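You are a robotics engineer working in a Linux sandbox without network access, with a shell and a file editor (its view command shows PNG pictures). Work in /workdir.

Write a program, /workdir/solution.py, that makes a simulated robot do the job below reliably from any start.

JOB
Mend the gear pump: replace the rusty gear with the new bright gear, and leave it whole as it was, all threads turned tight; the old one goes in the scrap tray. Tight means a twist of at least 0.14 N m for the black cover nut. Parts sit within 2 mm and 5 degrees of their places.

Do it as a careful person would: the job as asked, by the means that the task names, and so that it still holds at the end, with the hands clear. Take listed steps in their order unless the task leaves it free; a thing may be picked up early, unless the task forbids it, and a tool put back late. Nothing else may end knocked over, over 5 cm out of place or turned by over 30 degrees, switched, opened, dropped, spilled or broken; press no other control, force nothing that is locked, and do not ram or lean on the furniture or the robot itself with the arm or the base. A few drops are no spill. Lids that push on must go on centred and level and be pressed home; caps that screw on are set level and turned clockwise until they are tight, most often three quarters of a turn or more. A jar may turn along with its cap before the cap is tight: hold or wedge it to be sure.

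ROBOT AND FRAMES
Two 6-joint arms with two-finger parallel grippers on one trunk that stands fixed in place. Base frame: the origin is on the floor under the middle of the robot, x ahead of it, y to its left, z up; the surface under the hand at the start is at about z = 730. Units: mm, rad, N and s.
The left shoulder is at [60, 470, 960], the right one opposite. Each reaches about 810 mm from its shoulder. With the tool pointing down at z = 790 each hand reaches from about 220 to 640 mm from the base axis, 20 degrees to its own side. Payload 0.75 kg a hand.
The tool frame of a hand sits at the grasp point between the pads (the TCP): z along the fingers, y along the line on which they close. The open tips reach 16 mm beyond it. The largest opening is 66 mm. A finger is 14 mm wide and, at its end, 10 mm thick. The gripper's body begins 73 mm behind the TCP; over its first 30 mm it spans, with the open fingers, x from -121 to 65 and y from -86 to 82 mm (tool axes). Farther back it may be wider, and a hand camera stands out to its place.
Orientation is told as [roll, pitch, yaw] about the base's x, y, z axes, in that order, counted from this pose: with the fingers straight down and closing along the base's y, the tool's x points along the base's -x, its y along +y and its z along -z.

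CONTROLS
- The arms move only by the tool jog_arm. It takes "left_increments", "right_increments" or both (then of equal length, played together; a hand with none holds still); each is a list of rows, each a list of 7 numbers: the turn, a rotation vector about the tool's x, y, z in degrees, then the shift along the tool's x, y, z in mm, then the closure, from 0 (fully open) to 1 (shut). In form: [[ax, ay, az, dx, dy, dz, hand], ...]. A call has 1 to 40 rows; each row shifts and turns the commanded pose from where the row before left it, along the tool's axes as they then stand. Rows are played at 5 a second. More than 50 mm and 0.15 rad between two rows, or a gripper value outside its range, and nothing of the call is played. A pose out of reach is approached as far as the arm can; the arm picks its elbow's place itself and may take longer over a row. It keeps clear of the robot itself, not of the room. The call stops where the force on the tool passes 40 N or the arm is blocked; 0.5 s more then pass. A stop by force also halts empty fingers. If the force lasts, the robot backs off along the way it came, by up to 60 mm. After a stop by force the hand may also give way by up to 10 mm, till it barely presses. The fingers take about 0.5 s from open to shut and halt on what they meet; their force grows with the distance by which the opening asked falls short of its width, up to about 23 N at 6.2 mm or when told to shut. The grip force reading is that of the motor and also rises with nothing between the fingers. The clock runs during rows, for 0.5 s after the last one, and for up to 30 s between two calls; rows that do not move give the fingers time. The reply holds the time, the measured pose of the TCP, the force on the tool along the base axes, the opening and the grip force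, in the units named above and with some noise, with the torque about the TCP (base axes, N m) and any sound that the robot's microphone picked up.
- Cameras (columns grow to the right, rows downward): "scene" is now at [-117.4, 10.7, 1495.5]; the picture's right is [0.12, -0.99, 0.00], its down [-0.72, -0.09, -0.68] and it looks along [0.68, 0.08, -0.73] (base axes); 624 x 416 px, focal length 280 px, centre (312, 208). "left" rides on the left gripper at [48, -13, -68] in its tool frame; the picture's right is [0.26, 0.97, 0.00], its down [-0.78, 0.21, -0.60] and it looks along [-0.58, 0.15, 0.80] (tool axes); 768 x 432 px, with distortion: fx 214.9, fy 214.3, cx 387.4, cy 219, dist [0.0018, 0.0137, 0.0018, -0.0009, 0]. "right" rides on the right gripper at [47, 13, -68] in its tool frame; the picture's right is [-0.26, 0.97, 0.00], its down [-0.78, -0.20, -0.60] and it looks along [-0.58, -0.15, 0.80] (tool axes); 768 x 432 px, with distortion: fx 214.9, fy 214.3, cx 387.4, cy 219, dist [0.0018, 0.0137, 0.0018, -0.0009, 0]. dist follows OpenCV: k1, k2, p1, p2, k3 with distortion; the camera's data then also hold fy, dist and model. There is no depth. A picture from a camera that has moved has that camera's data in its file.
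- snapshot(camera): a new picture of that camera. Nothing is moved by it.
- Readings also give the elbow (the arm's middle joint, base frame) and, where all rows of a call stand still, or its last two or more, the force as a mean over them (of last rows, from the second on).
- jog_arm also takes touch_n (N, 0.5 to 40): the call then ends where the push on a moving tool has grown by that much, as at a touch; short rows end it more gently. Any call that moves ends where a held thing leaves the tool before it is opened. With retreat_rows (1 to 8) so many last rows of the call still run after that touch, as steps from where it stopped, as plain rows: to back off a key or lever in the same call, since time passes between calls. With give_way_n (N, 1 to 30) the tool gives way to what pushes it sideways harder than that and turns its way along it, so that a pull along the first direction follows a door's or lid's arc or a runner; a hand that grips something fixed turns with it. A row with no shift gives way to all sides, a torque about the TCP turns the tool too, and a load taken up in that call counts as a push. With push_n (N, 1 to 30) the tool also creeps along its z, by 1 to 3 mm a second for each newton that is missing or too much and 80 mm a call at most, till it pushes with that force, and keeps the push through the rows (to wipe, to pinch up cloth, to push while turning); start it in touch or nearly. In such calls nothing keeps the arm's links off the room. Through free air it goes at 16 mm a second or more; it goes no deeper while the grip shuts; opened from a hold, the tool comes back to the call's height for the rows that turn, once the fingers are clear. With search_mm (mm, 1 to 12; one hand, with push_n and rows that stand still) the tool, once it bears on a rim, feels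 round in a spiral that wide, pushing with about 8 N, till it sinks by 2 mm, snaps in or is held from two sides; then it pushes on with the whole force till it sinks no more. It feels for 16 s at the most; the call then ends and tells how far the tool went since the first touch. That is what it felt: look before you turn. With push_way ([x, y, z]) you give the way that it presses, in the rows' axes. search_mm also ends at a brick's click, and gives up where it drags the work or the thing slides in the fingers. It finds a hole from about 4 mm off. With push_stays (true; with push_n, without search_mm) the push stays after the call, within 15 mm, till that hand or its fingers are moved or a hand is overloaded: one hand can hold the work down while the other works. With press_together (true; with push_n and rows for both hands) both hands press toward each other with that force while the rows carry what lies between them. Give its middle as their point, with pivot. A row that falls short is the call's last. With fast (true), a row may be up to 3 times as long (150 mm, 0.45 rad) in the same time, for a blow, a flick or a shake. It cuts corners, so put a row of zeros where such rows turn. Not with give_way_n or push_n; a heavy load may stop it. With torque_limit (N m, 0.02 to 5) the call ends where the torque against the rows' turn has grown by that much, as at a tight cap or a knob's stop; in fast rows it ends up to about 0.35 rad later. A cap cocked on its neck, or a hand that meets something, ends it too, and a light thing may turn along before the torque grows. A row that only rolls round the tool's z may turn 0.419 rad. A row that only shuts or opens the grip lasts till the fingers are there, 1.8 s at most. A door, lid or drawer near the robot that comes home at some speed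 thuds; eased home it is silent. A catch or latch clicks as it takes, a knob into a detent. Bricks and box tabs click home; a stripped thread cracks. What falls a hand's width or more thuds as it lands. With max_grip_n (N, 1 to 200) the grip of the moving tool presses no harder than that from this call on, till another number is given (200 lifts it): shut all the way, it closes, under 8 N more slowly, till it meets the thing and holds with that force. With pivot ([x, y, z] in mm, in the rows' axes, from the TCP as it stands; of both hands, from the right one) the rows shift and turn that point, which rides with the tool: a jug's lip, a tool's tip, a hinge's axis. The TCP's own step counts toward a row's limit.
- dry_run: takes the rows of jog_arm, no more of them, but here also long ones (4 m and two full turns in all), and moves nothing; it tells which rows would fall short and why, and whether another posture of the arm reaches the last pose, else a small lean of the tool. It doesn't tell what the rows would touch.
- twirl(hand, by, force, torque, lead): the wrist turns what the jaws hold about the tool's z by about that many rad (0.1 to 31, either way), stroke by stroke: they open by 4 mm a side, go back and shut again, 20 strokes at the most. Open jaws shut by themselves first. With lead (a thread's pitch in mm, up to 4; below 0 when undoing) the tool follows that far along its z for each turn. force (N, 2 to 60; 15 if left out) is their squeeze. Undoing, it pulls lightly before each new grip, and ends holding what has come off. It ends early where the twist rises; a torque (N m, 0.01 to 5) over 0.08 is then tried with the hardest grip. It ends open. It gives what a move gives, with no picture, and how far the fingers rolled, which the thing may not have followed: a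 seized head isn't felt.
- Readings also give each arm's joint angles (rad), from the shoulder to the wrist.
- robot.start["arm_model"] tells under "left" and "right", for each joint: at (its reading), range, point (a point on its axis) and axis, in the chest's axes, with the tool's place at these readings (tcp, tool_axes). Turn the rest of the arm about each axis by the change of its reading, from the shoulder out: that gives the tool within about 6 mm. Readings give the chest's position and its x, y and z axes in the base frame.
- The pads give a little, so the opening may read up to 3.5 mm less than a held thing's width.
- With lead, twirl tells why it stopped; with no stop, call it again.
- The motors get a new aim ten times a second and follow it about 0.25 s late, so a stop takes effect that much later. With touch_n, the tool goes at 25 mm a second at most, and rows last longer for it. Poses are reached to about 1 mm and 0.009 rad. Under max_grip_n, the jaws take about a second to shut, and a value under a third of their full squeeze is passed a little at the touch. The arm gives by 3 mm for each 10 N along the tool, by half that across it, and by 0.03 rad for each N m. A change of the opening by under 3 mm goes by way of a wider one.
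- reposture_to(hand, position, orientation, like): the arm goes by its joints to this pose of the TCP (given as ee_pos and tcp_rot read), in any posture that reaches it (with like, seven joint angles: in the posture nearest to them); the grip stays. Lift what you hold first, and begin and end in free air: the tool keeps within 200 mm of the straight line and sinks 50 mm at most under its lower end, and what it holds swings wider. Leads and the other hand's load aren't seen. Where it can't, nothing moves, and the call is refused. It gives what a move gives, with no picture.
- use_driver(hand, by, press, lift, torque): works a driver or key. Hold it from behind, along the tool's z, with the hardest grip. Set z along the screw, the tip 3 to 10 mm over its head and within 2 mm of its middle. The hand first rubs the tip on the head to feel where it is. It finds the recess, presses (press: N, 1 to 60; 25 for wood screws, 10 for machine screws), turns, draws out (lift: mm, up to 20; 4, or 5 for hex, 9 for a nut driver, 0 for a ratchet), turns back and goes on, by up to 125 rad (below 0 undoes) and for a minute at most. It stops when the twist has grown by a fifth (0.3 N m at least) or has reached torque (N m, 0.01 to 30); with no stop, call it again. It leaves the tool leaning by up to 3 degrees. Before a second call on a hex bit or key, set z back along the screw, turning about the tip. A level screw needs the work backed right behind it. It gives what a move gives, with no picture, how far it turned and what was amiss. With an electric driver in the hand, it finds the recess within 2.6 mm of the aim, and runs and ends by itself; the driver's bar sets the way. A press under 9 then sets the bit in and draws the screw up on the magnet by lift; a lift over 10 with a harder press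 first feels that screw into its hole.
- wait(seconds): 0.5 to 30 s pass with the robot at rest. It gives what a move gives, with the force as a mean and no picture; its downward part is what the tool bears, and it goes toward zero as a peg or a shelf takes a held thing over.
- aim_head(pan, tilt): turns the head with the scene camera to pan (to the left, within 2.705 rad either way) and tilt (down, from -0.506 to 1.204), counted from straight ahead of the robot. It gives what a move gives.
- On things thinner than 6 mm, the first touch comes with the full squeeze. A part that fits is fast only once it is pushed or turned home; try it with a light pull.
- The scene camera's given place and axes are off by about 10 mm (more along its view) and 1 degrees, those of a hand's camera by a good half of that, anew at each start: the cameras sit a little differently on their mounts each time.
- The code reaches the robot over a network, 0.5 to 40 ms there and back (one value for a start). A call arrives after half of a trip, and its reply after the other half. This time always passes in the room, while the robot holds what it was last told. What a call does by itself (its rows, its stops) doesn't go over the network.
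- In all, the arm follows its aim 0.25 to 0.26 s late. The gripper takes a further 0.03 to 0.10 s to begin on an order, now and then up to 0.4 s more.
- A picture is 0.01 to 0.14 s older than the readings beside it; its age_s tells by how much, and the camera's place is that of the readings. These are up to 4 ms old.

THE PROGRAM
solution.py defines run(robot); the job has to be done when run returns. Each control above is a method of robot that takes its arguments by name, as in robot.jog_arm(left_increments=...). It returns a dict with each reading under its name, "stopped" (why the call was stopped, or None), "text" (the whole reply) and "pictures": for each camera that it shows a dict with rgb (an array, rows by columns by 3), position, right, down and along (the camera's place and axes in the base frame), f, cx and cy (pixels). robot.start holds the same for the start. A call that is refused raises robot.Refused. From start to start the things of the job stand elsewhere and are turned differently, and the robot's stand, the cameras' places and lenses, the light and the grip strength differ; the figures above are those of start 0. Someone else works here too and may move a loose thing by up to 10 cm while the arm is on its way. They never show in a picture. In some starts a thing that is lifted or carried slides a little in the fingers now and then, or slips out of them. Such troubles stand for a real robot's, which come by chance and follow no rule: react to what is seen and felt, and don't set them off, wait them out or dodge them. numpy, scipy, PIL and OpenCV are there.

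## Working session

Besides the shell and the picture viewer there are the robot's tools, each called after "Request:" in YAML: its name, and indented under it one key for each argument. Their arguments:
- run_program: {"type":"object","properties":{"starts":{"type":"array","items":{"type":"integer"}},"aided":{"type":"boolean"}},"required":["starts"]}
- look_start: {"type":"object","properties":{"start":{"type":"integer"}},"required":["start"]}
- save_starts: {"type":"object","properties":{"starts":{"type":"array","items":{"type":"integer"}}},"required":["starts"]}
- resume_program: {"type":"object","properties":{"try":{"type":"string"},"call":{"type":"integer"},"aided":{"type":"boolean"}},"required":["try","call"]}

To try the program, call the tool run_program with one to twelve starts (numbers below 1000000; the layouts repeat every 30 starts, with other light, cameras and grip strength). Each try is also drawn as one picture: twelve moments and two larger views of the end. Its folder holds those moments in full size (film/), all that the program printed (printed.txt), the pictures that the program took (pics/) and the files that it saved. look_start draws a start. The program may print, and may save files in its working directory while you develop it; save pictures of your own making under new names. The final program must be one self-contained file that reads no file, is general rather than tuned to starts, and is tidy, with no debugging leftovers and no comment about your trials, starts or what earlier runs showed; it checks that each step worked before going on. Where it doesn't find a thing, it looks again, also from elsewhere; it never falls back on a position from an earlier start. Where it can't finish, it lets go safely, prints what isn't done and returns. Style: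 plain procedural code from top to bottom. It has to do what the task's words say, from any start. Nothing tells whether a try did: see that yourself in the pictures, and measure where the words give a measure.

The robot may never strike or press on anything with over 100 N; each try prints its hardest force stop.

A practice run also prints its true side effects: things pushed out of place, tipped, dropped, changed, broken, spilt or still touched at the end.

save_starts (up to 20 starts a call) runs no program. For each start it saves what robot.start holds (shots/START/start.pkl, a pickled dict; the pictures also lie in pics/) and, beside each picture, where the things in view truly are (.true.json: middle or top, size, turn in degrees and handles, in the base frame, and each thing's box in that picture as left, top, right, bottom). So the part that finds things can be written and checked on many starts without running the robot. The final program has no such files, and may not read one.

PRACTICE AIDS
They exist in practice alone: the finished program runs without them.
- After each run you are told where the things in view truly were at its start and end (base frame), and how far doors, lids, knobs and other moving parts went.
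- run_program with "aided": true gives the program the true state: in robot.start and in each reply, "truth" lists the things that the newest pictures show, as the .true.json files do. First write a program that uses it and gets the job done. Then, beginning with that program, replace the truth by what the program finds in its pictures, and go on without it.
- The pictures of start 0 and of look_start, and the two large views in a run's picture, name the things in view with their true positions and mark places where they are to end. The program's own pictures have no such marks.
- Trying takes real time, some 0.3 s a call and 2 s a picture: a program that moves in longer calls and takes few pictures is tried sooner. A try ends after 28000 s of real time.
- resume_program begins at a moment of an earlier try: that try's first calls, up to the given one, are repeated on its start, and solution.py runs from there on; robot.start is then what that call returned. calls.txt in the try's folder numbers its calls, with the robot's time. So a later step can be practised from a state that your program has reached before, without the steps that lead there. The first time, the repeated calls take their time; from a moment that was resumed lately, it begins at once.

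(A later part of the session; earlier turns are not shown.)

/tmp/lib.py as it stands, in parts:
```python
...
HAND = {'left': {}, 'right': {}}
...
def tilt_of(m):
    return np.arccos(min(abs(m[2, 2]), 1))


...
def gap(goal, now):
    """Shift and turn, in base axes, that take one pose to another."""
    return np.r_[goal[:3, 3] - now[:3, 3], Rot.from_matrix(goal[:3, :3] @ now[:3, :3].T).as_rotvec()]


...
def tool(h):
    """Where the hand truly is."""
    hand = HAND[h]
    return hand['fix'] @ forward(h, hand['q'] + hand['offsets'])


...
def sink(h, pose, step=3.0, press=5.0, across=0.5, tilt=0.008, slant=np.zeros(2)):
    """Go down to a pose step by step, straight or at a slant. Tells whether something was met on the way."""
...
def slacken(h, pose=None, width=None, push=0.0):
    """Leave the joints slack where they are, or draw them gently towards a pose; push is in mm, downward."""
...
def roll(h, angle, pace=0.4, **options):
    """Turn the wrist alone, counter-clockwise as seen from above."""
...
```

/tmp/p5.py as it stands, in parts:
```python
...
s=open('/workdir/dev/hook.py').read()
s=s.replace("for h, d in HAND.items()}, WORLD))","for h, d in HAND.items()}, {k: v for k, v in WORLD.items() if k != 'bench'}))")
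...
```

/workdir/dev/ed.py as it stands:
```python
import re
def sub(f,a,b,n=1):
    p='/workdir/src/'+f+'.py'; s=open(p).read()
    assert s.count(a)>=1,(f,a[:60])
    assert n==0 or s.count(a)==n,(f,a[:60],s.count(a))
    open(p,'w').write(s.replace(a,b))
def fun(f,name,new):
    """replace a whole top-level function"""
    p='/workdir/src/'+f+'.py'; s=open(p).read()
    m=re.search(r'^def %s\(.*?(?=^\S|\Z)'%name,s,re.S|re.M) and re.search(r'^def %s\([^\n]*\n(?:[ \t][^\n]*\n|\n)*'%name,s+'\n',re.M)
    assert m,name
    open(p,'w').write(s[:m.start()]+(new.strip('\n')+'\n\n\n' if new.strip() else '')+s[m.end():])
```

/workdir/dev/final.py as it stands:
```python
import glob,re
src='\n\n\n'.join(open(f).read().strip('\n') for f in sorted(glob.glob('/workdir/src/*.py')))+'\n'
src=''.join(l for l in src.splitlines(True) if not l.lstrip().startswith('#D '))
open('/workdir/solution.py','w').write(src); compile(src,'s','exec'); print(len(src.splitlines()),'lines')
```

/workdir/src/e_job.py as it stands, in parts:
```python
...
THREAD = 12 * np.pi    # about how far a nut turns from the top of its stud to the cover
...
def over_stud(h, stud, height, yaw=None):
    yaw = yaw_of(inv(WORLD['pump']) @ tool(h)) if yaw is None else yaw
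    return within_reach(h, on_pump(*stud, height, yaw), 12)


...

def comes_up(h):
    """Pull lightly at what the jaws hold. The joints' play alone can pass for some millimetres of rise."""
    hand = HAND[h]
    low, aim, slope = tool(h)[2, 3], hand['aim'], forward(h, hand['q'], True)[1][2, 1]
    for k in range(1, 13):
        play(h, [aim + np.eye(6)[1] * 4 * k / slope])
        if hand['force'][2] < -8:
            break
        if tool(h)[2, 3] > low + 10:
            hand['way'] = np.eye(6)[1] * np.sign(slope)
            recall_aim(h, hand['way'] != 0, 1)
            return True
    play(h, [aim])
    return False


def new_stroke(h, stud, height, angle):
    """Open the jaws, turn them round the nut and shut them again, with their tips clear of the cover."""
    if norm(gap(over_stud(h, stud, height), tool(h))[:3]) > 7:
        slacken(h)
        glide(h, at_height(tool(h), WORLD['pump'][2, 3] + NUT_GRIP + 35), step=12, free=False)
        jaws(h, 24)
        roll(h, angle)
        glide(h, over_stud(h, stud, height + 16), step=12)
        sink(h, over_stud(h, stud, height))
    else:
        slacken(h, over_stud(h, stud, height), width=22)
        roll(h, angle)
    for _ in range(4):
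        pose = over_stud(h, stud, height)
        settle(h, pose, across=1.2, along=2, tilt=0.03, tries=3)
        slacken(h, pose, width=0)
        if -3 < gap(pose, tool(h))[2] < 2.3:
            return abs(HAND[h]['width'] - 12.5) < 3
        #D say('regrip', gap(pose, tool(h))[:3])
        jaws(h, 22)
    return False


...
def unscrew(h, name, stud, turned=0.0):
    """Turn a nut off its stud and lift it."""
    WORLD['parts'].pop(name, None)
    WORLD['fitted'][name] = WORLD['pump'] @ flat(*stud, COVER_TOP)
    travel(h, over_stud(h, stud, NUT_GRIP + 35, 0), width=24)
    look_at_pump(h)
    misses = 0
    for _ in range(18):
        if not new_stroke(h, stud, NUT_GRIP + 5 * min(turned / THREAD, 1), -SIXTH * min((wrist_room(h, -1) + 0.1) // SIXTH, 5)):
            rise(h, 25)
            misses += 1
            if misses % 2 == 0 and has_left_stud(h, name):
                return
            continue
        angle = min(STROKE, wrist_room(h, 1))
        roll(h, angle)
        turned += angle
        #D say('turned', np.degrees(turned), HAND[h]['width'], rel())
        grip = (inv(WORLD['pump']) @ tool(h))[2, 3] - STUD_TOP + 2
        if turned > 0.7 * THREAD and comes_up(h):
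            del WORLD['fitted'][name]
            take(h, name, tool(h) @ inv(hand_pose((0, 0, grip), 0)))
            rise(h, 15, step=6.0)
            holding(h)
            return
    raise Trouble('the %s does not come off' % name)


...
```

```bash
cd /workdir; python - <<'E'
import sys; sys.path.insert(0,'dev')
from ed import *
sub('e_job','''    if norm(gap(over_stud(h, stud, height), tool(h))[:3]) > 7:
        slacken(h)
''','''    off = gap(over_stud(h, stud, height), tool(h))[:3]
    if norm(off) < 7:
        slacken(h, over_stud(h, stud, height + 20 * tilt_of(tool(h))), width=22)
        roll(h, angle)
        angle, off = 0.0, gap(over_stud(h, stud, height), tool(h))[:2]
    if norm(off) >= 7:
        slacken(h)
''',1)
sub('e_job','''        sink(h, over_stud(h, stud, height))
    else:
        slacken(h, over_stud(h, stud, height), width=22)
        roll(h, angle)
''','''        sink(h, over_stud(h, stud, height))
''',1)
sub('e_job','''            return abs(HAND[h]['width'] - 12.5) < 3
''','''            return grips_nut(h)
''',1)
sub('e_job','''def comes_up(h):''','''def grips_nut(h):
    return abs(HAND[h]['width'] - 12.5) < 3


def comes_up(h):''',1)
sub('e_job','if turned > 0.7 * THREAD and comes_up(h):','if turned > 0.7 * THREAD and grips_nut(h) and comes_up(h) and grips_nut(h):',1)
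E
sed -n 20,105p src/e_job.py
```

```text
def grips_nut(h):
    return abs(HAND[h]['width'] - 12.5) < 3


def comes_up(h):
    """Pull lightly at what the jaws hold. The joints' play alone can pass for some millimetres of rise."""
    hand = HAND[h]
    low, aim, slope = tool(h)[2, 3], hand['aim'], forward(h, hand['q'], True)[1][2, 1]
    for k in range(1, 13):
        play(h, [aim + np.eye(6)[1] * 4 * k / slope])
        if hand['force'][2] < -8:
            break
        if tool(h)[2, 3] > low + 10:
            hand['way'] = np.eye(6)[1] * np.sign(slope)
            recall_aim(h, hand['way'] != 0, 1)
            return True
    play(h, [aim])
    return False


def new_stroke(h, stud, height, angle):
    """Open the jaws, turn them round the nut and shut them again, with their tips clear of the cover."""
    off = gap(over_stud(h, stud, height), tool(h))[:3]
    if norm(off) < 7:
        slacken(h, over_stud(h, stud, height + 20 * tilt_of(tool(h))), width=22)
        roll(h, angle)
        angle, off = 0.0, gap(over_stud(h, stud, height), tool(h))[:2]
    if norm(off) >= 7:
        slacken(h)
        glide(h, at_height(tool(h), WORLD['pump'][2, 3] + NUT_GRIP + 35), step=12, free=False)
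        jaws(h, 24)
        roll(h, angle)
        glide(h, over_stud(h, stud, height + 16), step=12)
        sink(h, over_stud(h, stud, height))
    for _ in range(4):
        pose = over_stud(h, stud, height)
        settle(h, pose, across=1.2, along=2, tilt=0.03, tries=3)
        slacken(h, pose, width=0)
        if -3 < gap(pose, tool(h))[2] < 2.3:
            return grips_nut(h)
        #D say('regrip', gap(pose, tool(h))[:3])
        jaws(h, 22)
    return False


def has_left_stud(h, name):
    """Look for a nut that the jaws keep missing. If it is not on its stud, it counts as loose from here on."""
    back, seat = tool(h), WORLD['fitted'].pop(name)
    WORLD['parts'][name] = seat
    if not look_round(h, name, VIEWS) or stud_under(name) is None:
        return True
    del WORLD['parts'][name]
    WORLD['fitted'][name] = seat
    travel(h, back, width=24)
    look_at_pump(h)
    return False


def unscrew(h, name, stud, turned=0.0):
    """Turn a nut off its stud and lift it."""
    WORLD['parts'].pop(name, None)
    WORLD['fitted'][name] = WORLD['pump'] @ flat(*stud, COVER_TOP)
    travel(h, over_stud(h, stud, NUT_GRIP + 35, 0), width=24)
    look_at_pump(h)
    misses = 0
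    for _ in range(18):
        if not new_stroke(h, stud, NUT_GRIP + 5 * min(turned / THREAD, 1), -SIXTH * min((wrist_room(h, -1) + 0.1) // SIXTH, 5)):
            rise(h, 25)
            misses += 1
            if misses % 2 == 0 and has_left_stud(h, name):
                return
            continue
        angle = min(STROKE, wrist_room(h, 1))
        roll(h, angle)
        turned += angle
        #D say('turned', np.degrees(turned), HAND[h]['width'], rel())
        grip = (inv(WORLD['pump']) @ tool(h))[2, 3] - STUD_TOP + 2
        if turned > 0.7 * THREAD and grips_nut(h) and comes_up(h) and grips_nut(h):
            del WORLD['fitted'][name]
            take(h, name, tool(h) @ inv(hand_pose((0, 0, grip), 0)))
            rise(h, 15, step=6.0)
            holding(h)
            return
    raise Trouble('the %s does not come off' % name)
```

```bash
cd /workdir; python dev/final.py; cat > dev/lint.py <<'E'
import ast,builtins,re,symtable
src=open('/workdir/solution.py').read(); t=ast.parse(src)
top=set()
for n in t.body:
    if isinstance(n,(ast.FunctionDef,ast.ClassDef)): 
        assert n.name not in top,n.name
        top.add(n.name)
    elif isinstance(n,ast.Assign): top|={x.id for a in n.targets for x in ast.walk(a) if isinstance(x,ast.Name)}
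    elif isinstance(n,(ast.Import,ast.ImportFrom)): top|={a.asname or a.name for a in n.names}
used=set()
def walk(s):
    for y in s.get_symbols():
        if y.is_referenced() and y.is_global(): used.add(y.get_name())
        if s.get_type()==symtable.SymbolTableType.FUNCTION and y.is_local() and not y.is_referenced() and y.get_name() not in('_','.0') and not any(y.get_name() in c.get_identifiers() for c in s.get_children()): print('unused local',s.get_name(),y.get_name())
    for c in s.get_children(): walk(c)
walk(symtable.symtable(src,'s','exec'))
print('undefined',used-top-set(dir(builtins))); print('unused',top-used-{'run'})
print('long lines',sum(len(l)>130 for l in src.splitlines()),'debug words',re.findall(r'\b(?:truth|say|mark|open|pickle|traceback)\(',src))
E
python dev/lint.py; grep -n "#" solution.py | grep -v "# -----" | cut -c1-170; cp solution.py /tmp/final_046.py; rm -rf /tmp/src_046; cp -r src /tmp/src_046
```

```text
2106 lines
unused local lambda inner
unused local lambda outer
unused local lambda outer
unused local prism points
unused local hull step
unused local wall height
unused local wall tangents
unused local repeated points
unused local find_patch length
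unused local find_patch breadth
unused local fit_edges points
unused local hide_fingers steps
unused local misses x
unused local gear_guesses yaws
unused local gear_guesses grid
unused local guesses yaws
unused local guesses grid
unused local likely_places grid
unused local see_lying along
unused local see_lying across
unused local see_lying ribs
unused local misses pump
unused local misses h
unused local misses mount
unused local clearance opening
unused local clearance back
unused local clearance points
unused local route extra
unused local stud_under place
unused local agreed solid
unused local grips pads
unused local grips yaws
unused local all_grips middle
unused local failed_near name
unused local drags tip
unused local gaps by
unused local turning_place h
unused local turning_place name
unused local tray_place h
unused local tray_place name
undefined {'y', 'part', 'x', 'shaft', 'stud'}
unused {'FLANK'}
long lines 0 debug words []
10:REACH = 580.0    # how far from the base's axis a thing is handled with ease
11:SHAKE = np.array([0.4, 2.5, 2.0, 0.2, 0.3, 0.2])    # what it costs to turn each joint back
623:            seen &= ok | (kind != 'label')    # the cover's underside has none
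712:# The pump's frame lies in the top face of its body, under the middle of the cover, with y towards the single stud.
713:# A part's frame lies in the middle of its foot.
892:    def rims(view):    # a face that is seen at a slant mirrors what is round it
1283:         ((-90, -60), 120, 0.6)]    # the hand's offset from a part, its height over it and its turn
1493:    if near is None and norm(middle - WORLD['missed at']) > 6:    # it is gone, unless a new look shows it here again
1567:    if stud_under(name) is not None:    # the thread may still hold it
1707:THREAD = 12 * np.pi    # about how far a nut turns from the top of its stud to the cover
1708:TIGHT = 0.18    # as read at the wrist, whose own friction is a part of it
1846:        slip = np.clip(0.16 * (widths[-1] - flats - 0.2), 0, 0.3)    # the jaws part as they ride up the nut's corners
```

Request:
run_program:
  starts: [1010,1011,1012,1013,1014,1015,1016,1017,1018,1019,1020,1021]
  aided: false

```text
start 1010: the program ran to its end; ended at 1436 s after 912 calls; force stops 0; side effects: none; picture: runs/046_start1010/film.png
truly, at the start (base frame, mm): bright gear middle [439.0, -98.0, 764.0], turned -117.0 degrees; blue gear housing middle [425.0, 71.0, 792.0], turned -90.0 degrees; gold pump cover middle [425.0, 71.0, 814.0], turned -90.0 degrees; black cover nut middle [425.0, 116.0, 827.0], turned -90.0 degrees; black cover nut middle [407.0, 27.0, 827.0], turned -90.0 degrees; black cover nut middle [442.0, 27.0, 827.0], turned -90.0 degrees; scrap tray top [310.0, -70.0, 734.0], turned -128.0 degrees; yellow nut driver middle [495.0, 230.0, 804.0], turned -90.0 degrees; scrap tray middle [310.0, -70.0, 744.0], turned -128.0 degrees; gear carton middle [439.0, -98.0, 740.0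], turned -117.0 degrees; forged piston middle [315.0, -341.0, 791.0], turned -90.0 degrees; gear pump leaflet middle [666.0, 37.0, 863.0], turned -94.0 degrees; black guide plate middle [293.0, 478.0, 764.0], turned -90.0 degrees; red pin button middle [315.0, -447.0, 747.0], turned 90.0 degrees; rocker stud middle [285.0, 538.0, 761.0], turned 90.0 degrees
truly, at the end (base frame, mm): blue gear housing middle [425.0, 70.0, 792.0], turned -90.0 degrees; gold pump cover middle [425.0, 70.0, 814.0], turned -90.0 degrees; black cover nut middle [425.0, 116.0, 827.0], turned -149.0 degrees; black cover nut middle [407.0, 27.0, 827.0], turned 116.0 degrees; black cover nut middle [442.0, 27.0, 827.0], turned 117.0 degrees; rusty gear middle [309.0, -67.0, 748.0], turned -46.0 degrees; scrap tray top [310.0, -70.0, 734.0], turned -128.0 degrees; forged piston middle [315.0, -341.0, 791.0], turned -90.0 degrees; black guide plate middle [293.0, 478.0, 764.0], turned -90.0 degrees; red pin button middle [315.0, -447.0, 747.0], turned 90.0 degrees; steel wrist pin middle [315.0, -495.0, 769.0], turned 90.0 degrees; rocker stud middle [285.0, 538.0, 761.0], turned 90.0 degrees; rocker stud middle [285.0, 574.0, 761.0], turned 90.0 degrees; silver spring retainer middle [285.0, 615.0, 758.0], turned 90.0 degrees; yellow nut driver middle [495.0, 230.0, 804.0], turned -90.0 degrees; scrap tray middle [310.0, -70.0, 744.0], turned -128.0 degrees
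The first nut stands 0.26 N m, as read at the wrist.
The second nut stands 0.28 N m, as read at the wrist.
The third nut stands 0.26 N m, as read at the wrist.
The pump is mended.

start 1011: the program ran to its end; ended at 1485 s after 1000 calls; force stops 0; side effects: none; picture: runs/046_start1011/film.png
truly, at the start (base frame, mm): bright gear middle [465.0, -138.0, 764.0], turned -75.0 degrees; blue gear housing middle [425.0, 71.0, 792.0], turned -90.0 degrees; gold pump cover middle [425.0, 71.0, 814.0], turned -90.0 degrees; black cover nut middle [425.0, 116.0, 827.0], turned -90.0 degrees; scrap tray top [333.0, -137.0, 734.0], turned -54.0 degrees; yellow nut driver middle [495.0, 230.0, 804.0], turned -90.0 degrees; scrap tray middle [333.0, -137.0, 744.0], turned -54.0 degrees; forged piston middle [315.0, -341.0, 791.0], turned -90.0 degrees; gear carton middle [465.0, -138.0, 740.0], turned -75.0 degrees; black guide plate middle [293.0, 478.0, 764.0], turned -90.0 degrees
truly, at the end (base frame, mm): blue gear housing middle [425.0, 70.0, 792.0], turned -90.0 degrees; gold pump cover middle [425.0, 70.0, 814.0], turned -90.0 degrees; black cover nut middle [425.0, 116.0, 827.0], turned 130.0 degrees; black cover nut middle [407.0, 27.0, 827.0], turned 129.0 degrees; black cover nut middle [442.0, 27.0, 827.0], turned 128.0 degrees; rusty gear middle [333.0, -137.0, 748.0], turned 16.0 degrees; scrap tray top [334.0, -137.0, 734.0], turned -54.0 degrees; forged piston middle [315.0, -341.0, 791.0], turned -90.0 degrees; black guide plate middle [293.0, 478.0, 764.0], turned -90.0 degrees; red pin button middle [315.0, -447.0, 747.0], turned 90.0 degrees; steel wrist pin middle [315.0, -495.0, 769.0], turned 90.0 degrees; rocker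 stud middle [285.0, 538.0, 761.0], turned 90.0 degrees; rocker stud middle [285.0, 574.0, 761.0], turned 90.0 degrees; scrap tray middle [334.0, -137.0, 744.0], turned -54.0 degrees; silver spring retainer middle [285.0, 615.0, 758.0], turned 90.0 degrees; yellow nut driver middle [495.0, 230.0, 804.0], turned -90.0 degrees
The first nut stands 0.21 N m, as read at the wrist.
The second nut stands 0.24 N m, as read at the wrist.
The third nut stands 0.21 N m, as read at the wrist.
The pump is mended.

start 1012: the program ran to its end; ended at 1492 s after 981 calls; force stops 0; side effects: none; picture: runs/046_start1012/film.png
truly, at the start (base frame, mm): bright gear middle [444.0, -166.0, 764.0], turned -76.0 degrees; blue gear housing middle [425.0, 71.0, 792.0], turned -90.0 degrees; gold pump cover middle [425.0, 71.0, 814.0], turned -90.0 degrees; black cover nut middle [425.0, 116.0, 827.0], turned -90.0 degrees; black cover nut middle [407.0, 27.0, 827.0], turned -90.0 degrees; black cover nut middle [442.0, 27.0, 827.0], turned -90.0 degrees; scrap tray top [282.0, -35.0, 734.0], turned -67.0 degrees; scrap tray middle [282.0, -35.0, 744.0], turned -67.0 degrees; gear carton middle [444.0, -166.0, 740.0], turned -76.0 degrees; yellow nut driver middle [495.0, 230.0, 804.0], turned -90.0 degrees; forged piston middle [315.0, -341.0, 791.0], turned -90.0 degrees; gear pump leaflet middle [676.0, 16.0, 863.0], turned -78.0 degrees; black guide plate middle [293.0, 478.0, 764.0], turned -90.0 degrees; red pin button middle [315.0, -447.0, 747.0], turned 90.0 degrees; rocker stud middle [285.0, 538.0, 761.0], turned 90.0 degrees; steel wrist pin middle [315.0, -495.0, 769.0], turned 90.0 degrees
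truly, at the end (base frame, mm): blue gear housing middle [425.0, 70.0, 792.0], turned -90.0 degrees; gold pump cover middle [425.0, 71.0, 814.0], turned -90.0 degrees; black cover nut middle [425.0, 116.0, 827.0], turned 135.0 degrees; black cover nut middle [407.0, 27.0, 827.0], turned 128.0 degrees; black cover nut middle [442.0, 27.0, 827.0], turned 131.0 degrees; rusty gear middle [281.0, -36.0, 748.0], turned 40.0 degrees; scrap tray top [282.0, -36.0, 734.0], turned -67.0 degrees; forged piston middle [315.0, -341.0, 791.0], turned -90.0 degrees; black guide plate middle [293.0, 478.0, 764.0], turned -90.0 degrees; red pin button middle [315.0, -447.0, 747.0], turned 90.0 degrees; steel wrist pin middle [315.0, -495.0, 769.0], turned 90.0 degrees; rocker stud middle [285.0, 538.0, 761.0], turned 90.0 degrees; rocker stud middle [285.0, 574.0, 761.0], turned 90.0 degrees; yellow nut driver middle [495.0, 230.0, 804.0], turned -90.0 degrees; silver spring retainer middle [285.0, 615.0, 758.0], turned 90.0 degrees; gear carton middle [443.0, -166.0, 740.0], turned -76.0 degrees
The first nut stands 0.29 N m, as read at the wrist.
The second nut stands 0.27 N m, as read at the wrist.
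The third nut stands 0.26 N m, as read at the wrist.
The pump is mended.

start 1013: the program ran to its end; ended at 1450 s after 957 calls; force stops 0; side effects: none; picture: runs/046_start1013/film.png
truly, at the start (base frame, mm): bright gear middle [426.0, -109.0, 764.0], turned -97.0 degrees; blue gear housing middle [425.0, 70.0, 792.0], turned -90.0 degrees; gold pump cover middle [425.0, 70.0, 814.0], turned -90.0 degrees; black cover nut middle [425.0, 116.0, 827.0], turned -90.0 degrees; black cover nut middle [407.0, 27.0, 827.0], turned -90.0 degrees; black cover nut middle [442.0, 27.0, 827.0], turned -90.0 degrees; scrap tray top [317.0, -141.0, 734.0], turned -66.0 degrees; yellow nut driver middle [495.0, 230.0, 804.0], turned -90.0 degrees; scrap tray middle [317.0, -141.0, 744.0], turned -66.0 degrees; gear carton middle [426.0, -109.0, 740.0], turned -97.0 degrees; forged piston middle [315.0, -341.0, 791.0], turned -90.0 degrees; black guide plate middle [293.0, 478.0, 764.0], turned -90.0 degrees; red pin button middle [315.0, -447.0, 747.0], turned 90.0 degrees; gear pump leaflet middle [710.0, 86.0, 863.0], turned -87.0 degrees
truly, at the end (base frame, mm): blue gear housing middle [425.0, 70.0, 792.0], turned -90.0 degrees; gold pump cover middle [425.0, 70.0, 814.0], turned -90.0 degrees; black cover nut middle [425.0, 116.0, 827.0], turned 131.0 degrees; black cover nut middle [408.0, 27.0, 827.0], turned 112.0 degrees; black cover nut middle [442.0, 27.0, 827.0], turned 129.0 degrees; rusty gear middle [317.0, -142.0, 748.0], turned -1.0 degrees; scrap tray top [317.0, -141.0, 734.0], turned -66.0 degrees; forged piston middle [315.0, -341.0, 791.0], turned -90.0 degrees; black guide plate middle [293.0, 478.0, 764.0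], turned -90.0 degrees; red pin button middle [315.0, -447.0, 747.0], turned 90.0 degrees; steel wrist pin middle [315.0, -495.0, 769.0], turned 90.0 degrees; rocker stud middle [285.0, 538.0, 761.0], turned 90.0 degrees; scrap tray middle [317.0, -141.0, 744.0], turned -66.0 degrees; yellow nut driver middle [495.0, 230.0, 804.0], turned -90.0 degrees; gear carton middle [426.0, -109.0, 740.0], turned -97.0 degrees
The first nut stands 0.26 N m, as read at the wrist.
The second nut stands 0.28 N m, as read at the wrist.
The third nut stands 0.26 N m, as read at the wrist.
The pump is mended.

start 1014: the program ran to its end; ended at 1354 s after 893 calls; force stops 0; side effects: none; picture: runs/046_start1014/film.png
truly, at the start (base frame, mm): bright gear middle [431.0, -121.0, 764.0], turned -114.0 degrees; blue gear housing middle [425.0, 70.0, 792.0], turned -90.0 degrees; gold pump cover middle [425.0, 70.0, 814.0], turned -90.0 degrees; black cover nut middle [425.0, 116.0, 827.0], turned -90.0 degrees; black cover nut middle [407.0, 27.0, 827.0], turned -90.0 degrees; black cover nut middle [442.0, 27.0, 827.0], turned -90.0 degrees; scrap tray top [310.0, -115.0, 734.0], turned -76.0 degrees; yellow nut driver middle [495.0, 230.0, 804.0], turned -90.0 degrees; scrap tray middle [310.0, -115.0, 744.0], turned -76.0 degrees; gear carton middle [431.0, -121.0, 740.0], turned -114.0 degrees; forged piston middle [315.0, -341.0, 791.0], turned -90.0 degrees; black guide plate middle [293.0, 478.0, 764.0], turned -90.0 degrees; gear pump leaflet middle [644.0, 28.0, 863.0], turned -95.0 degrees; rocker stud middle [285.0, 538.0, 761.0], turned 90.0 degrees
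truly, at the end (base frame, mm): blue gear housing middle [426.0, 70.0, 792.0], turned -90.0 degrees; gold pump cover middle [425.0, 70.0, 814.0], turned -90.0 degrees; black cover nut middle [425.0, 116.0, 827.0], turned 137.0 degrees; black cover nut middle [407.0, 27.0, 827.0], turned 132.0 degrees; black cover nut middle [442.0, 27.0, 827.0], turned 133.0 degrees; rusty gear middle [312.0, -113.0, 748.0], turned 7.0 degrees; scrap tray top [310.0, -115.0, 734.0], turned -76.0 degrees; forged piston middle [315.0, -341.0, 791.0], turned -90.0 degrees; black guide plate middle [293.0, 478.0, 764.0], turned -90.0 degrees; red pin button middle [315.0, -447.0, 747.0], turned 90.0 degrees; steel wrist pin middle [315.0, -495.0, 769.0], turned 90.0 degrees; rocker stud middle [285.0, 538.0, 761.0], turned 90.0 degrees; rocker stud middle [285.0, 574.0, 761.0], turned 90.0 degrees; yellow nut driver middle [495.0, 230.0, 804.0], turned -90.0 degrees; silver spring retainer middle [285.0, 615.0, 758.0], turned 90.0 degrees; scrap tray middle [310.0, -115.0, 744.0], turned -76.0 degrees
The first nut stands 0.27 N m, as read at the wrist.
The second nut stands 0.26 N m, as read at the wrist.
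The third nut stands 0.26 N m, as read at the wrist.
The pump is mended.

start 1015: the program ran to its end; ended at 1486 s after 945 calls; force stops 0; side effects: none; picture: runs/046_start1015/film.png
truly, at the start (base frame, mm): bright gear middle [473.0, -19.0, 764.0], turned -96.0 degrees; blue gear housing middle [475.0, 120.0, 792.0], turned -90.0 degrees; gold pump cover middle [475.0, 120.0, 814.0], turned -90.0 degrees; black cover nut middle [475.0, 166.0, 827.0], turned -90.0 degrees; black cover nut middle [457.0, 77.0, 827.0], turned -90.0 degrees; scrap tray top [298.0, 54.0, 734.0], turned -98.0 degrees; gear carton middle [473.0, -19.0, 740.0], turned -96.0 degrees; scrap tray middle [298.0, 54.0, 744.0], turned -98.0 degrees; forged piston middle [365.0, -291.0, 791.0], turned -90.0 degrees; yellow nut driver middle [545.0, 280.0, 804.0], turned -90.0 degrees; red pin button middle [365.0, -397.0, 747.0], turned 90.0 degrees; steel wrist pin middle [365.0, -445.0, 769.0], turned 90.0 degrees; black guide plate middle [343.0, 528.0, 764.0], turned -90.0 degrees
truly, at the end (base frame, mm): blue gear housing middle [475.0, 120.0, 792.0], turned -90.0 degrees; gold pump cover middle [475.0, 120.0, 814.0], turned -90.0 degrees; black cover nut middle [475.0, 166.0, 827.0], turned 129.0 degrees; black cover nut middle [458.0, 77.0, 827.0], turned 141.0 degrees; black cover nut middle [493.0, 77.0, 827.0], turned 141.0 degrees; rusty gear middle [297.0, 54.0, 748.0], turned -7.0 degrees; scrap tray top [298.0, 54.0, 734.0], turned -98.0 degrees; forged piston middle [365.0, -291.0, 791.0], turned -90.0 degrees; steel wrist pin middle [365.0, -445.0, 769.0], turned 90.0 degrees; red pin button middle [365.0, -397.0, 747.0], turned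 90.0 degrees; black guide plate middle [343.0, 528.0, 764.0], turned -90.0 degrees; rocker stud middle [335.0, 588.0, 761.0], turned 90.0 degrees; rocker stud middle [335.0, 624.0, 761.0], turned 90.0 degrees; yellow nut driver middle [545.0, 280.0, 804.0], turned -90.0 degrees; silver spring retainer middle [335.0, 665.0, 758.0], turned 90.0 degrees; scrap tray middle [298.0, 54.0, 744.0], turned -98.0 degrees
The first nut stands 0.27 N m, as read at the wrist.
The second nut stands 0.26 N m, as read at the wrist.
The third nut stands 0.26 N m, as read at the wrist.
The pump is mended.

start 1016: the program ran to its end; ended at 1539 s after 1010 calls; force stops 0; side effects: none; picture: runs/046_start1016/film.png
truly, at the start (base frame, mm): bright gear middle [452.0, -100.0, 764.0], turned -124.0 degrees; blue gear housing middle [425.0, 71.0, 792.0], turned -90.0 degrees; gold pump cover middle [425.0, 71.0, 814.0], turned -90.0 degrees; black cover nut middle [425.0, 116.0, 827.0], turned -90.0 degrees; black cover nut middle [407.0, 27.0, 827.0], turned -90.0 degrees; scrap tray top [309.0, -163.0, 734.0], turned -60.0 degrees; yellow nut driver middle [495.0, 230.0, 804.0], turned -90.0 degrees; scrap tray middle [309.0, -163.0, 744.0], turned -60.0 degrees; gear carton middle [452.0, -100.0, 740.0], turned -124.0 degrees; forged piston middle [315.0, -341.0, 791.0], turned -90.0 degrees; gear pump leaflet middle [657.0, 11.0, 863.0], turned -83.0 degrees; black guide plate middle [293.0, 478.0, 764.0], turned -90.0 degrees
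truly, at the end (base frame, mm): blue gear housing middle [425.0, 70.0, 792.0], turned -90.0 degrees; gold pump cover middle [425.0, 70.0, 814.0], turned -90.0 degrees; black cover nut middle [425.0, 116.0, 827.0], turned 133.0 degrees; black cover nut middle [407.0, 27.0, 827.0], turned 113.0 degrees; black cover nut middle [442.0, 27.0, 827.0], turned 130.0 degrees; rusty gear middle [309.0, -161.0, 748.0], turned -22.0 degrees; scrap tray top [309.0, -163.0, 734.0], turned -60.0 degrees; forged piston middle [315.0, -341.0, 791.0], turned -90.0 degrees; black guide plate middle [293.0, 478.0, 764.0], turned -90.0 degrees; red pin button middle [315.0, -447.0, 747.0], turned 90.0 degrees; steel wrist pin middle [315.0, -495.0, 769.0], turned 90.0 degrees; rocker stud middle [285.0, 538.0, 761.0], turned 90.0 degrees; rocker stud middle [285.0, 574.0, 761.0], turned 90.0 degrees; scrap tray middle [309.0, -163.0, 744.0], turned -60.0 degrees; yellow nut driver middle [495.0, 230.0, 804.0], turned -90.0 degrees; silver spring retainer middle [285.0, 615.0, 758.0], turned 90.0 degrees
The first nut stands 0.27 N m, as read at the wrist.
The second nut stands 0.27 N m, as read at the wrist.
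The third nut stands 0.28 N m, as read at the wrist.
The pump is mended.

start 1017: the program ran to its end; ended at 1392 s after 924 calls; force stops 0; side effects: none; picture: runs/046_start1017/film.png
truly, at the start (base frame, mm): bright gear middle [485.0, -79.0, 764.0], turned -87.0 degrees; blue gear housing middle [425.0, 70.0, 792.0], turned -90.0 degrees; gold pump cover middle [425.0, 70.0, 814.0], turned -90.0 degrees; black cover nut middle [425.0, 116.0, 827.0], turned -90.0 degrees; black cover nut middle [407.0, 27.0, 827.0], turned -90.0 degrees; black cover nut middle [442.0, 27.0, 827.0], turned -90.0 degrees; scrap tray top [330.0, -89.0, 734.0], turned -23.0 degrees; scrap tray middle [330.0, -89.0, 744.0], turned -23.0 degrees; gear carton middle [485.0, -79.0, 740.0], turned -87.0 degrees; forged piston middle [315.0, -341.0, 791.0], turned -90.0 degrees; yellow nut driver middle [495.0, 230.0, 804.0], turned -90.0 degrees; gear pump leaflet middle [631.0, -18.0, 863.0], turned -88.0 degrees
truly, at the end (base frame, mm): blue gear housing middle [425.0, 70.0, 792.0], turned -90.0 degrees; gold pump cover middle [425.0, 71.0, 814.0], turned -90.0 degrees; black cover nut middle [425.0, 116.0, 827.0], turned 118.0 degrees; black cover nut middle [407.0, 27.0, 827.0], turned 127.0 degrees; black cover nut middle [442.0, 27.0, 827.0], turned 130.0 degrees; rusty gear middle [328.0, -85.0, 748.0], turned -97.0 degrees; scrap tray top [330.0, -89.0, 734.0], turned -23.0 degrees; forged piston middle [315.0, -341.0, 791.0], turned -90.0 degrees; black guide plate middle [293.0, 478.0, 764.0], turned -90.0 degrees; red pin button middle [315.0, -447.0, 747.0], turned 90.0 degrees; steel wrist pin middle [315.0, -495.0, 769.0], turned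 90.0 degrees; rocker stud middle [285.0, 538.0, 761.0], turned 90.0 degrees; rocker stud middle [285.0, 574.0, 761.0], turned 90.0 degrees; yellow nut driver middle [495.0, 230.0, 804.0], turned -90.0 degrees; silver spring retainer middle [285.0, 615.0, 758.0], turned 90.0 degrees; scrap tray middle [330.0, -89.0, 744.0], turned -23.0 degrees
The first nut stands 0.20 N m, as read at the wrist.
The second nut stands 0.20 N m, as read at the wrist.
The third nut stands 0.20 N m, as read at the wrist.
The pump is mended.

start 1018: the program ran to its end; ended at 1439 s after 930 calls; force stops 0; side effects: none; picture: runs/046_start1018/film.png
truly, at the start (base frame, mm): bright gear middle [455.0, -113.0, 764.0], turned -71.0 degrees; blue gear housing middle [425.0, 71.0, 792.0], turned -90.0 degrees; gold pump cover middle [425.0, 71.0, 814.0], turned -90.0 degrees; black cover nut middle [425.0, 116.0, 827.0], turned -90.0 degrees; black cover nut middle [407.0, 27.0, 827.0], turned -90.0 degrees; black cover nut middle [442.0, 27.0, 827.0], turned -90.0 degrees; scrap tray top [302.0, -125.0, 734.0], turned -90.0 degrees; yellow nut driver middle [495.0, 230.0, 804.0], turned -90.0 degrees; scrap tray middle [302.0, -125.0, 744.0], turned -90.0 degrees; gear carton middle [455.0, -113.0, 740.0], turned -71.0 degrees; forged piston middle [315.0, -341.0, 791.0], turned -90.0 degrees; black guide plate middle [293.0, 478.0, 764.0], turned -90.0 degrees; rocker stud middle [285.0, 538.0, 761.0], turned 90.0 degrees; gear pump leaflet middle [682.0, 72.0, 863.0], turned -80.0 degrees; red pin button middle [315.0, -447.0, 747.0], turned 90.0 degrees; rocker stud middle [285.0, 574.0, 761.0], turned 90.0 degrees
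truly, at the end (base frame, mm): blue gear housing middle [425.0, 70.0, 792.0], turned -90.0 degrees; gold pump cover middle [425.0, 70.0, 814.0], turned -90.0 degrees; black cover nut middle [425.0, 116.0, 827.0], turned 138.0 degrees; black cover nut middle [407.0, 27.0, 827.0], turned 130.0 degrees; black cover nut middle [442.0, 27.0, 827.0], turned 117.0 degrees; rusty gear middle [298.0, -119.0, 748.0], turned -16.0 degrees; scrap tray top [302.0, -126.0, 734.0], turned -90.0 degrees; forged piston middle [315.0, -341.0, 791.0], turned -90.0 degrees; black guide plate middle [293.0, 478.0, 764.0], turned -90.0 degrees; red pin button middle [315.0, -447.0, 747.0], turned 90.0 degrees; steel wrist pin middle [315.0, -495.0, 769.0], turned 90.0 degrees; rocker stud middle [285.0, 538.0, 761.0], turned 90.0 degrees; rocker stud middle [285.0, 574.0, 761.0], turned 90.0 degrees; silver spring retainer middle [285.0, 615.0, 758.0], turned 90.0 degrees; scrap tray middle [302.0, -126.0, 744.0], turned -90.0 degrees; yellow nut driver middle [495.0, 230.0, 804.0], turned -90.0 degrees
The first nut stands 0.23 N m, as read at the wrist.
The second nut stands 0.21 N m, as read at the wrist.
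The third nut stands 0.22 N m, as read at the wrist.
The pump is mended.

start 1019: the program ran to its end; ended at 1382 s after 888 calls; force stops 0; side effects: none; picture: runs/046_start1019/film.png
truly, at the start (base frame, mm): bright gear middle [434.0, -95.0, 764.0], turned -75.0 degrees; blue gear housing middle [425.0, 120.0, 792.0], turned -90.0 degrees; gold pump cover middle [425.0, 120.0, 814.0], turned -90.0 degrees; black cover nut middle [425.0, 166.0, 827.0], turned -90.0 degrees; black cover nut middle [407.0, 77.0, 827.0], turned -90.0 degrees; black cover nut middle [442.0, 77.0, 827.0], turned -90.0 degrees; scrap tray top [273.0, -38.0, 734.0], turned -90.0 degrees; scrap tray middle [273.0, -38.0, 744.0], turned -90.0 degrees; gear carton middle [434.0, -95.0, 740.0], turned -75.0 degrees; yellow nut driver middle [495.0, 280.0, 804.0], turned -90.0 degrees; forged piston middle [315.0, -291.0, 791.0], turned -90.0 degrees; gear pump leaflet middle [675.0, 59.0, 863.0], turned -74.0 degrees; black guide plate middle [293.0, 528.0, 764.0], turned -90.0 degrees; red pin button middle [315.0, -397.0, 747.0], turned 90.0 degrees
truly, at the end (base frame, mm): blue gear housing middle [425.0, 120.0, 792.0], turned -90.0 degrees; gold pump cover middle [424.0, 121.0, 814.0], turned -90.0 degrees; black cover nut middle [425.0, 166.0, 827.0], turned 137.0 degrees; black cover nut middle [407.0, 77.0, 827.0], turned 131.0 degrees; black cover nut middle [443.0, 77.0, 827.0], turned 130.0 degrees; rusty gear middle [272.0, -37.0, 748.0], turned 21.0 degrees; scrap tray top [273.0, -38.0, 734.0], turned -90.0 degrees; forged piston middle [315.0, -291.0, 791.0], turned -90.0 degrees; steel wrist pin middle [315.0, -445.0, 769.0],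 turned 90.0 degrees; red pin button middle [315.0, -397.0, 747.0], turned 90.0 degrees; black guide plate middle [293.0, 528.0, 764.0], turned -90.0 degrees; yellow nut driver middle [495.0, 280.0, 804.0], turned -90.0 degrees; rocker stud middle [285.0, 588.0, 761.0], turned 90.0 degrees; rocker stud middle [285.0, 624.0, 761.0], turned 90.0 degrees; silver spring retainer middle [285.0, 665.0, 758.0], turned 90.0 degrees; gear carton middle [434.0, -95.0, 740.0], turned -75.0 degrees
The first nut stands 0.26 N m, as read at the wrist.
The second nut stands 0.28 N m, as read at the wrist.
The third nut stands 0.26 N m, as read at the wrist.
The pump is mended.

start 1020: the program ran to its end; ended at 1513 s after 974 calls; force stops 0; side effects: none; picture: runs/046_start1020/film.png
truly, at the start (base frame, mm): bright gear middle [484.0, -128.0, 764.0], turned -99.0 degrees; blue gear housing middle [425.0, 70.0, 792.0], turned -90.0 degrees; gold pump cover middle [425.0, 70.0, 814.0], turned -90.0 degrees; black cover nut middle [425.0, 116.0, 827.0], turned -90.0 degrees; black cover nut middle [407.0, 27.0, 827.0], turned -90.0 degrees; black cover nut middle [442.0, 27.0, 827.0], turned -90.0 degrees; scrap tray top [334.0, -110.0, 734.0], turned 162.0 degrees; scrap tray middle [334.0, -110.0, 744.0], turned 162.0 degrees; yellow nut driver middle [495.0, 230.0, 804.0], turned -90.0 degrees; gear carton middle [484.0, -128.0, 740.0], turned -99.0 degrees; forged piston middle [315.0, -341.0, 791.0], turned -90.0 degrees; black guide plate middle [293.0, 478.0, 764.0], turned -90.0 degrees; red pin button middle [315.0, -447.0, 747.0], turned 90.0 degrees; gear pump leaflet middle [688.0, 103.0, 863.0], turned -81.0 degrees; rocker stud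 middle [285.0, 538.0, 761.0], turned 90.0 degrees; steel wrist pin middle [315.0, -495.0, 769.0], turned 90.0 degrees
truly, at the end (base frame, mm): blue gear housing middle [425.0, 70.0, 792.0], turned -90.0 degrees; gold pump cover middle [425.0, 70.0, 814.0], turned -90.0 degrees; black cover nut middle [425.0, 116.0, 827.0], turned 134.0 degrees; black cover nut middle [407.0, 27.0, 827.0], turned 129.0 degrees; black cover nut middle [442.0, 27.0, 827.0], turned 129.0 degrees; rusty gear middle [334.0, -114.0, 748.0], turned -63.0 degrees; scrap tray top [334.0, -110.0, 734.0], turned 162.0 degrees; forged piston middle [315.0, -341.0, 791.0], turned -90.0 degrees; black guide plate middle [293.0, 478.0, 764.0], turned -90.0 degrees; red pin button middle [315.0, -447.0, 747.0], turned 90.0 degrees; steel wrist pin middle [315.0, -495.0, 769.0], turned 90.0 degrees; rocker stud middle [285.0, 538.0, 761.0], turned 90.0 degrees; rocker stud middle [285.0, 574.0, 761.0], turned 90.0 degrees; silver spring retainer middle [285.0, 615.0, 758.0], turned 90.0 degrees; yellow nut driver middle [495.0, 230.0, 804.0], turned -90.0 degrees; scrap tray middle [334.0, -110.0, 744.0], turned 162.0 degrees
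The first nut stands 0.26 N m, as read at the wrist.
The second nut stands 0.26 N m, as read at the wrist.
The third nut stands 0.27 N m, as read at the wrist.
The pump is mended.

start 1021: the program ran to its end; ended at 1472 s after 935 calls; force stops 0; side effects: none; picture: runs/046_start1021/film.png
truly, at the start (base frame, mm): bright gear middle [407.0, -144.0, 764.0], turned -78.0 degrees; blue gear housing middle [425.0, 70.0, 792.0], turned -90.0 degrees; gold pump cover middle [425.0, 70.0, 814.0], turned -90.0 degrees; black cover nut middle [425.0, 116.0, 827.0], turned -90.0 degrees; black cover nut middle [407.0, 27.0, 827.0], turned -90.0 degrees; scrap tray top [328.0, 8.0, 734.0], turned 90.0 degrees; gear carton middle [407.0, -144.0, 740.0], turned -78.0 degrees; scrap tray middle [328.0, 8.0, 744.0], turned 90.0 degrees; yellow nut driver middle [495.0, 230.0, 804.0], turned -90.0 degrees; forged piston middle [315.0, -341.0, 791.0], turned -90.0 degrees; gear pump leaflet middle [695.0, 54.0, 863.0], turned -83.0 degrees; black guide plate middle [293.0, 478.0, 764.0], turned -90.0 degrees; red pin button middle [315.0, -447.0, 747.0], turned 90.0 degrees
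truly, at the end (base frame, mm): blue gear housing middle [425.0, 70.0, 792.0], turned -90.0 degrees; gold pump cover middle [426.0, 71.0, 814.0], turned -90.0 degrees; black cover nut middle [425.0, 116.0, 827.0], turned 136.0 degrees; black cover nut middle [408.0, 27.0, 827.0], turned 133.0 degrees; black cover nut middle [442.0, 27.0, 827.0], turned 119.0 degrees; rusty gear middle [328.0, 6.0, 748.0], turned 10.0 degrees; scrap tray top [328.0, 8.0, 734.0], turned 90.0 degrees; forged piston middle [315.0, -341.0, 791.0], turned -90.0 degrees; black guide plate middle [293.0, 478.0, 764.0], turned -90.0 degrees; red pin button middle [315.0, -447.0, 747.0], turned 90.0 degrees; steel wrist pin middle [315.0, -495.0, 769.0], turned 90.0 degrees; rocker stud middle [285.0, 538.0, 761.0], turned 90.0 degrees; rocker stud middle [285.0, 574.0, 761.0], turned 90.0 degrees; yellow nut driver middle [495.0, 230.0, 804.0], turned -90.0 degrees; silver spring retainer middle [285.0, 615.0, 758.0], turned 90.0 degrees; gear carton middle [407.0, -144.0, 740.0], turned -78.0 degrees
The first nut stands 0.26 N m, as read at the wrist.
The second nut stands 0.27 N m, as read at the wrist.
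The third nut stands 0.27 N m, as read at the wrist.
The pump is mended.
```

```bash
cd /workdir; cat dev/inside.py; python dev/inside.py 046; head -5 runs/046_start1010/calls.txt | cut -c1-250; for d in runs/046_*; do echo $d $(grep -c "left the tool" $d/calls.txt) $(grep -ci "thud" $d/calls.txt); done; ls runs/046_start1010
```

```text
import sys; sys.path.insert(0,'/workdir/dev'); from rl import *
import json
S=lib(); ims=[];lab=[]
for d in sorted(glob.glob('/workdir/runs/%s*'%sys.argv[1])):
    fs=sorted(glob.glob(d+'/pics/*_left.png'),key=lambda f:int(os.path.basename(f).split('_')[0])); best=None
    n=int(os.path.basename(fs[-1]).split('_')[0])
    for f in fs:
        k=int(os.path.basename(f).split('_')[0])
        if k<0.45*n: continue
        im=cv2.imread(f); c=im[60:330,230:560,::-1].astype(np.float32)
        if (S.blue(c)>.5).mean()>.06 and (S.gold(c)>.5).mean()<.01: best=(k,im)
        if best and (S.gold(c)>.5).mean()>.15 and k>best[0]: break
    ims.append(cv2.convertScaleAbs(best[1][40:330,230:560],alpha=1.5)); lab.append('%s %d'%(d.split('start')[1],best[0]))
sheet(ims,4,labels=lab)
1 2.8 s jog_arm
2 5.5 s jog_arm
3 5.5 s snapshot
4 8.3 s jog_arm
5 10.0 s jog_arm
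runs/046_start1010 0 0
runs/046_start1011 0 0
runs/046_start1012 0 0
runs/046_start1013 0 0
runs/046_start1014 0 0
runs/046_start1015 0 0
runs/046_start1016 0 0
runs/046_start1017 0 0
runs/046_start1018 0 0
runs/046_start1019 0 0
runs/046_start1020 0 0
runs/046_start1021 0 0
calls.txt
film
film.png
pics
printed.txt
solution.py
```

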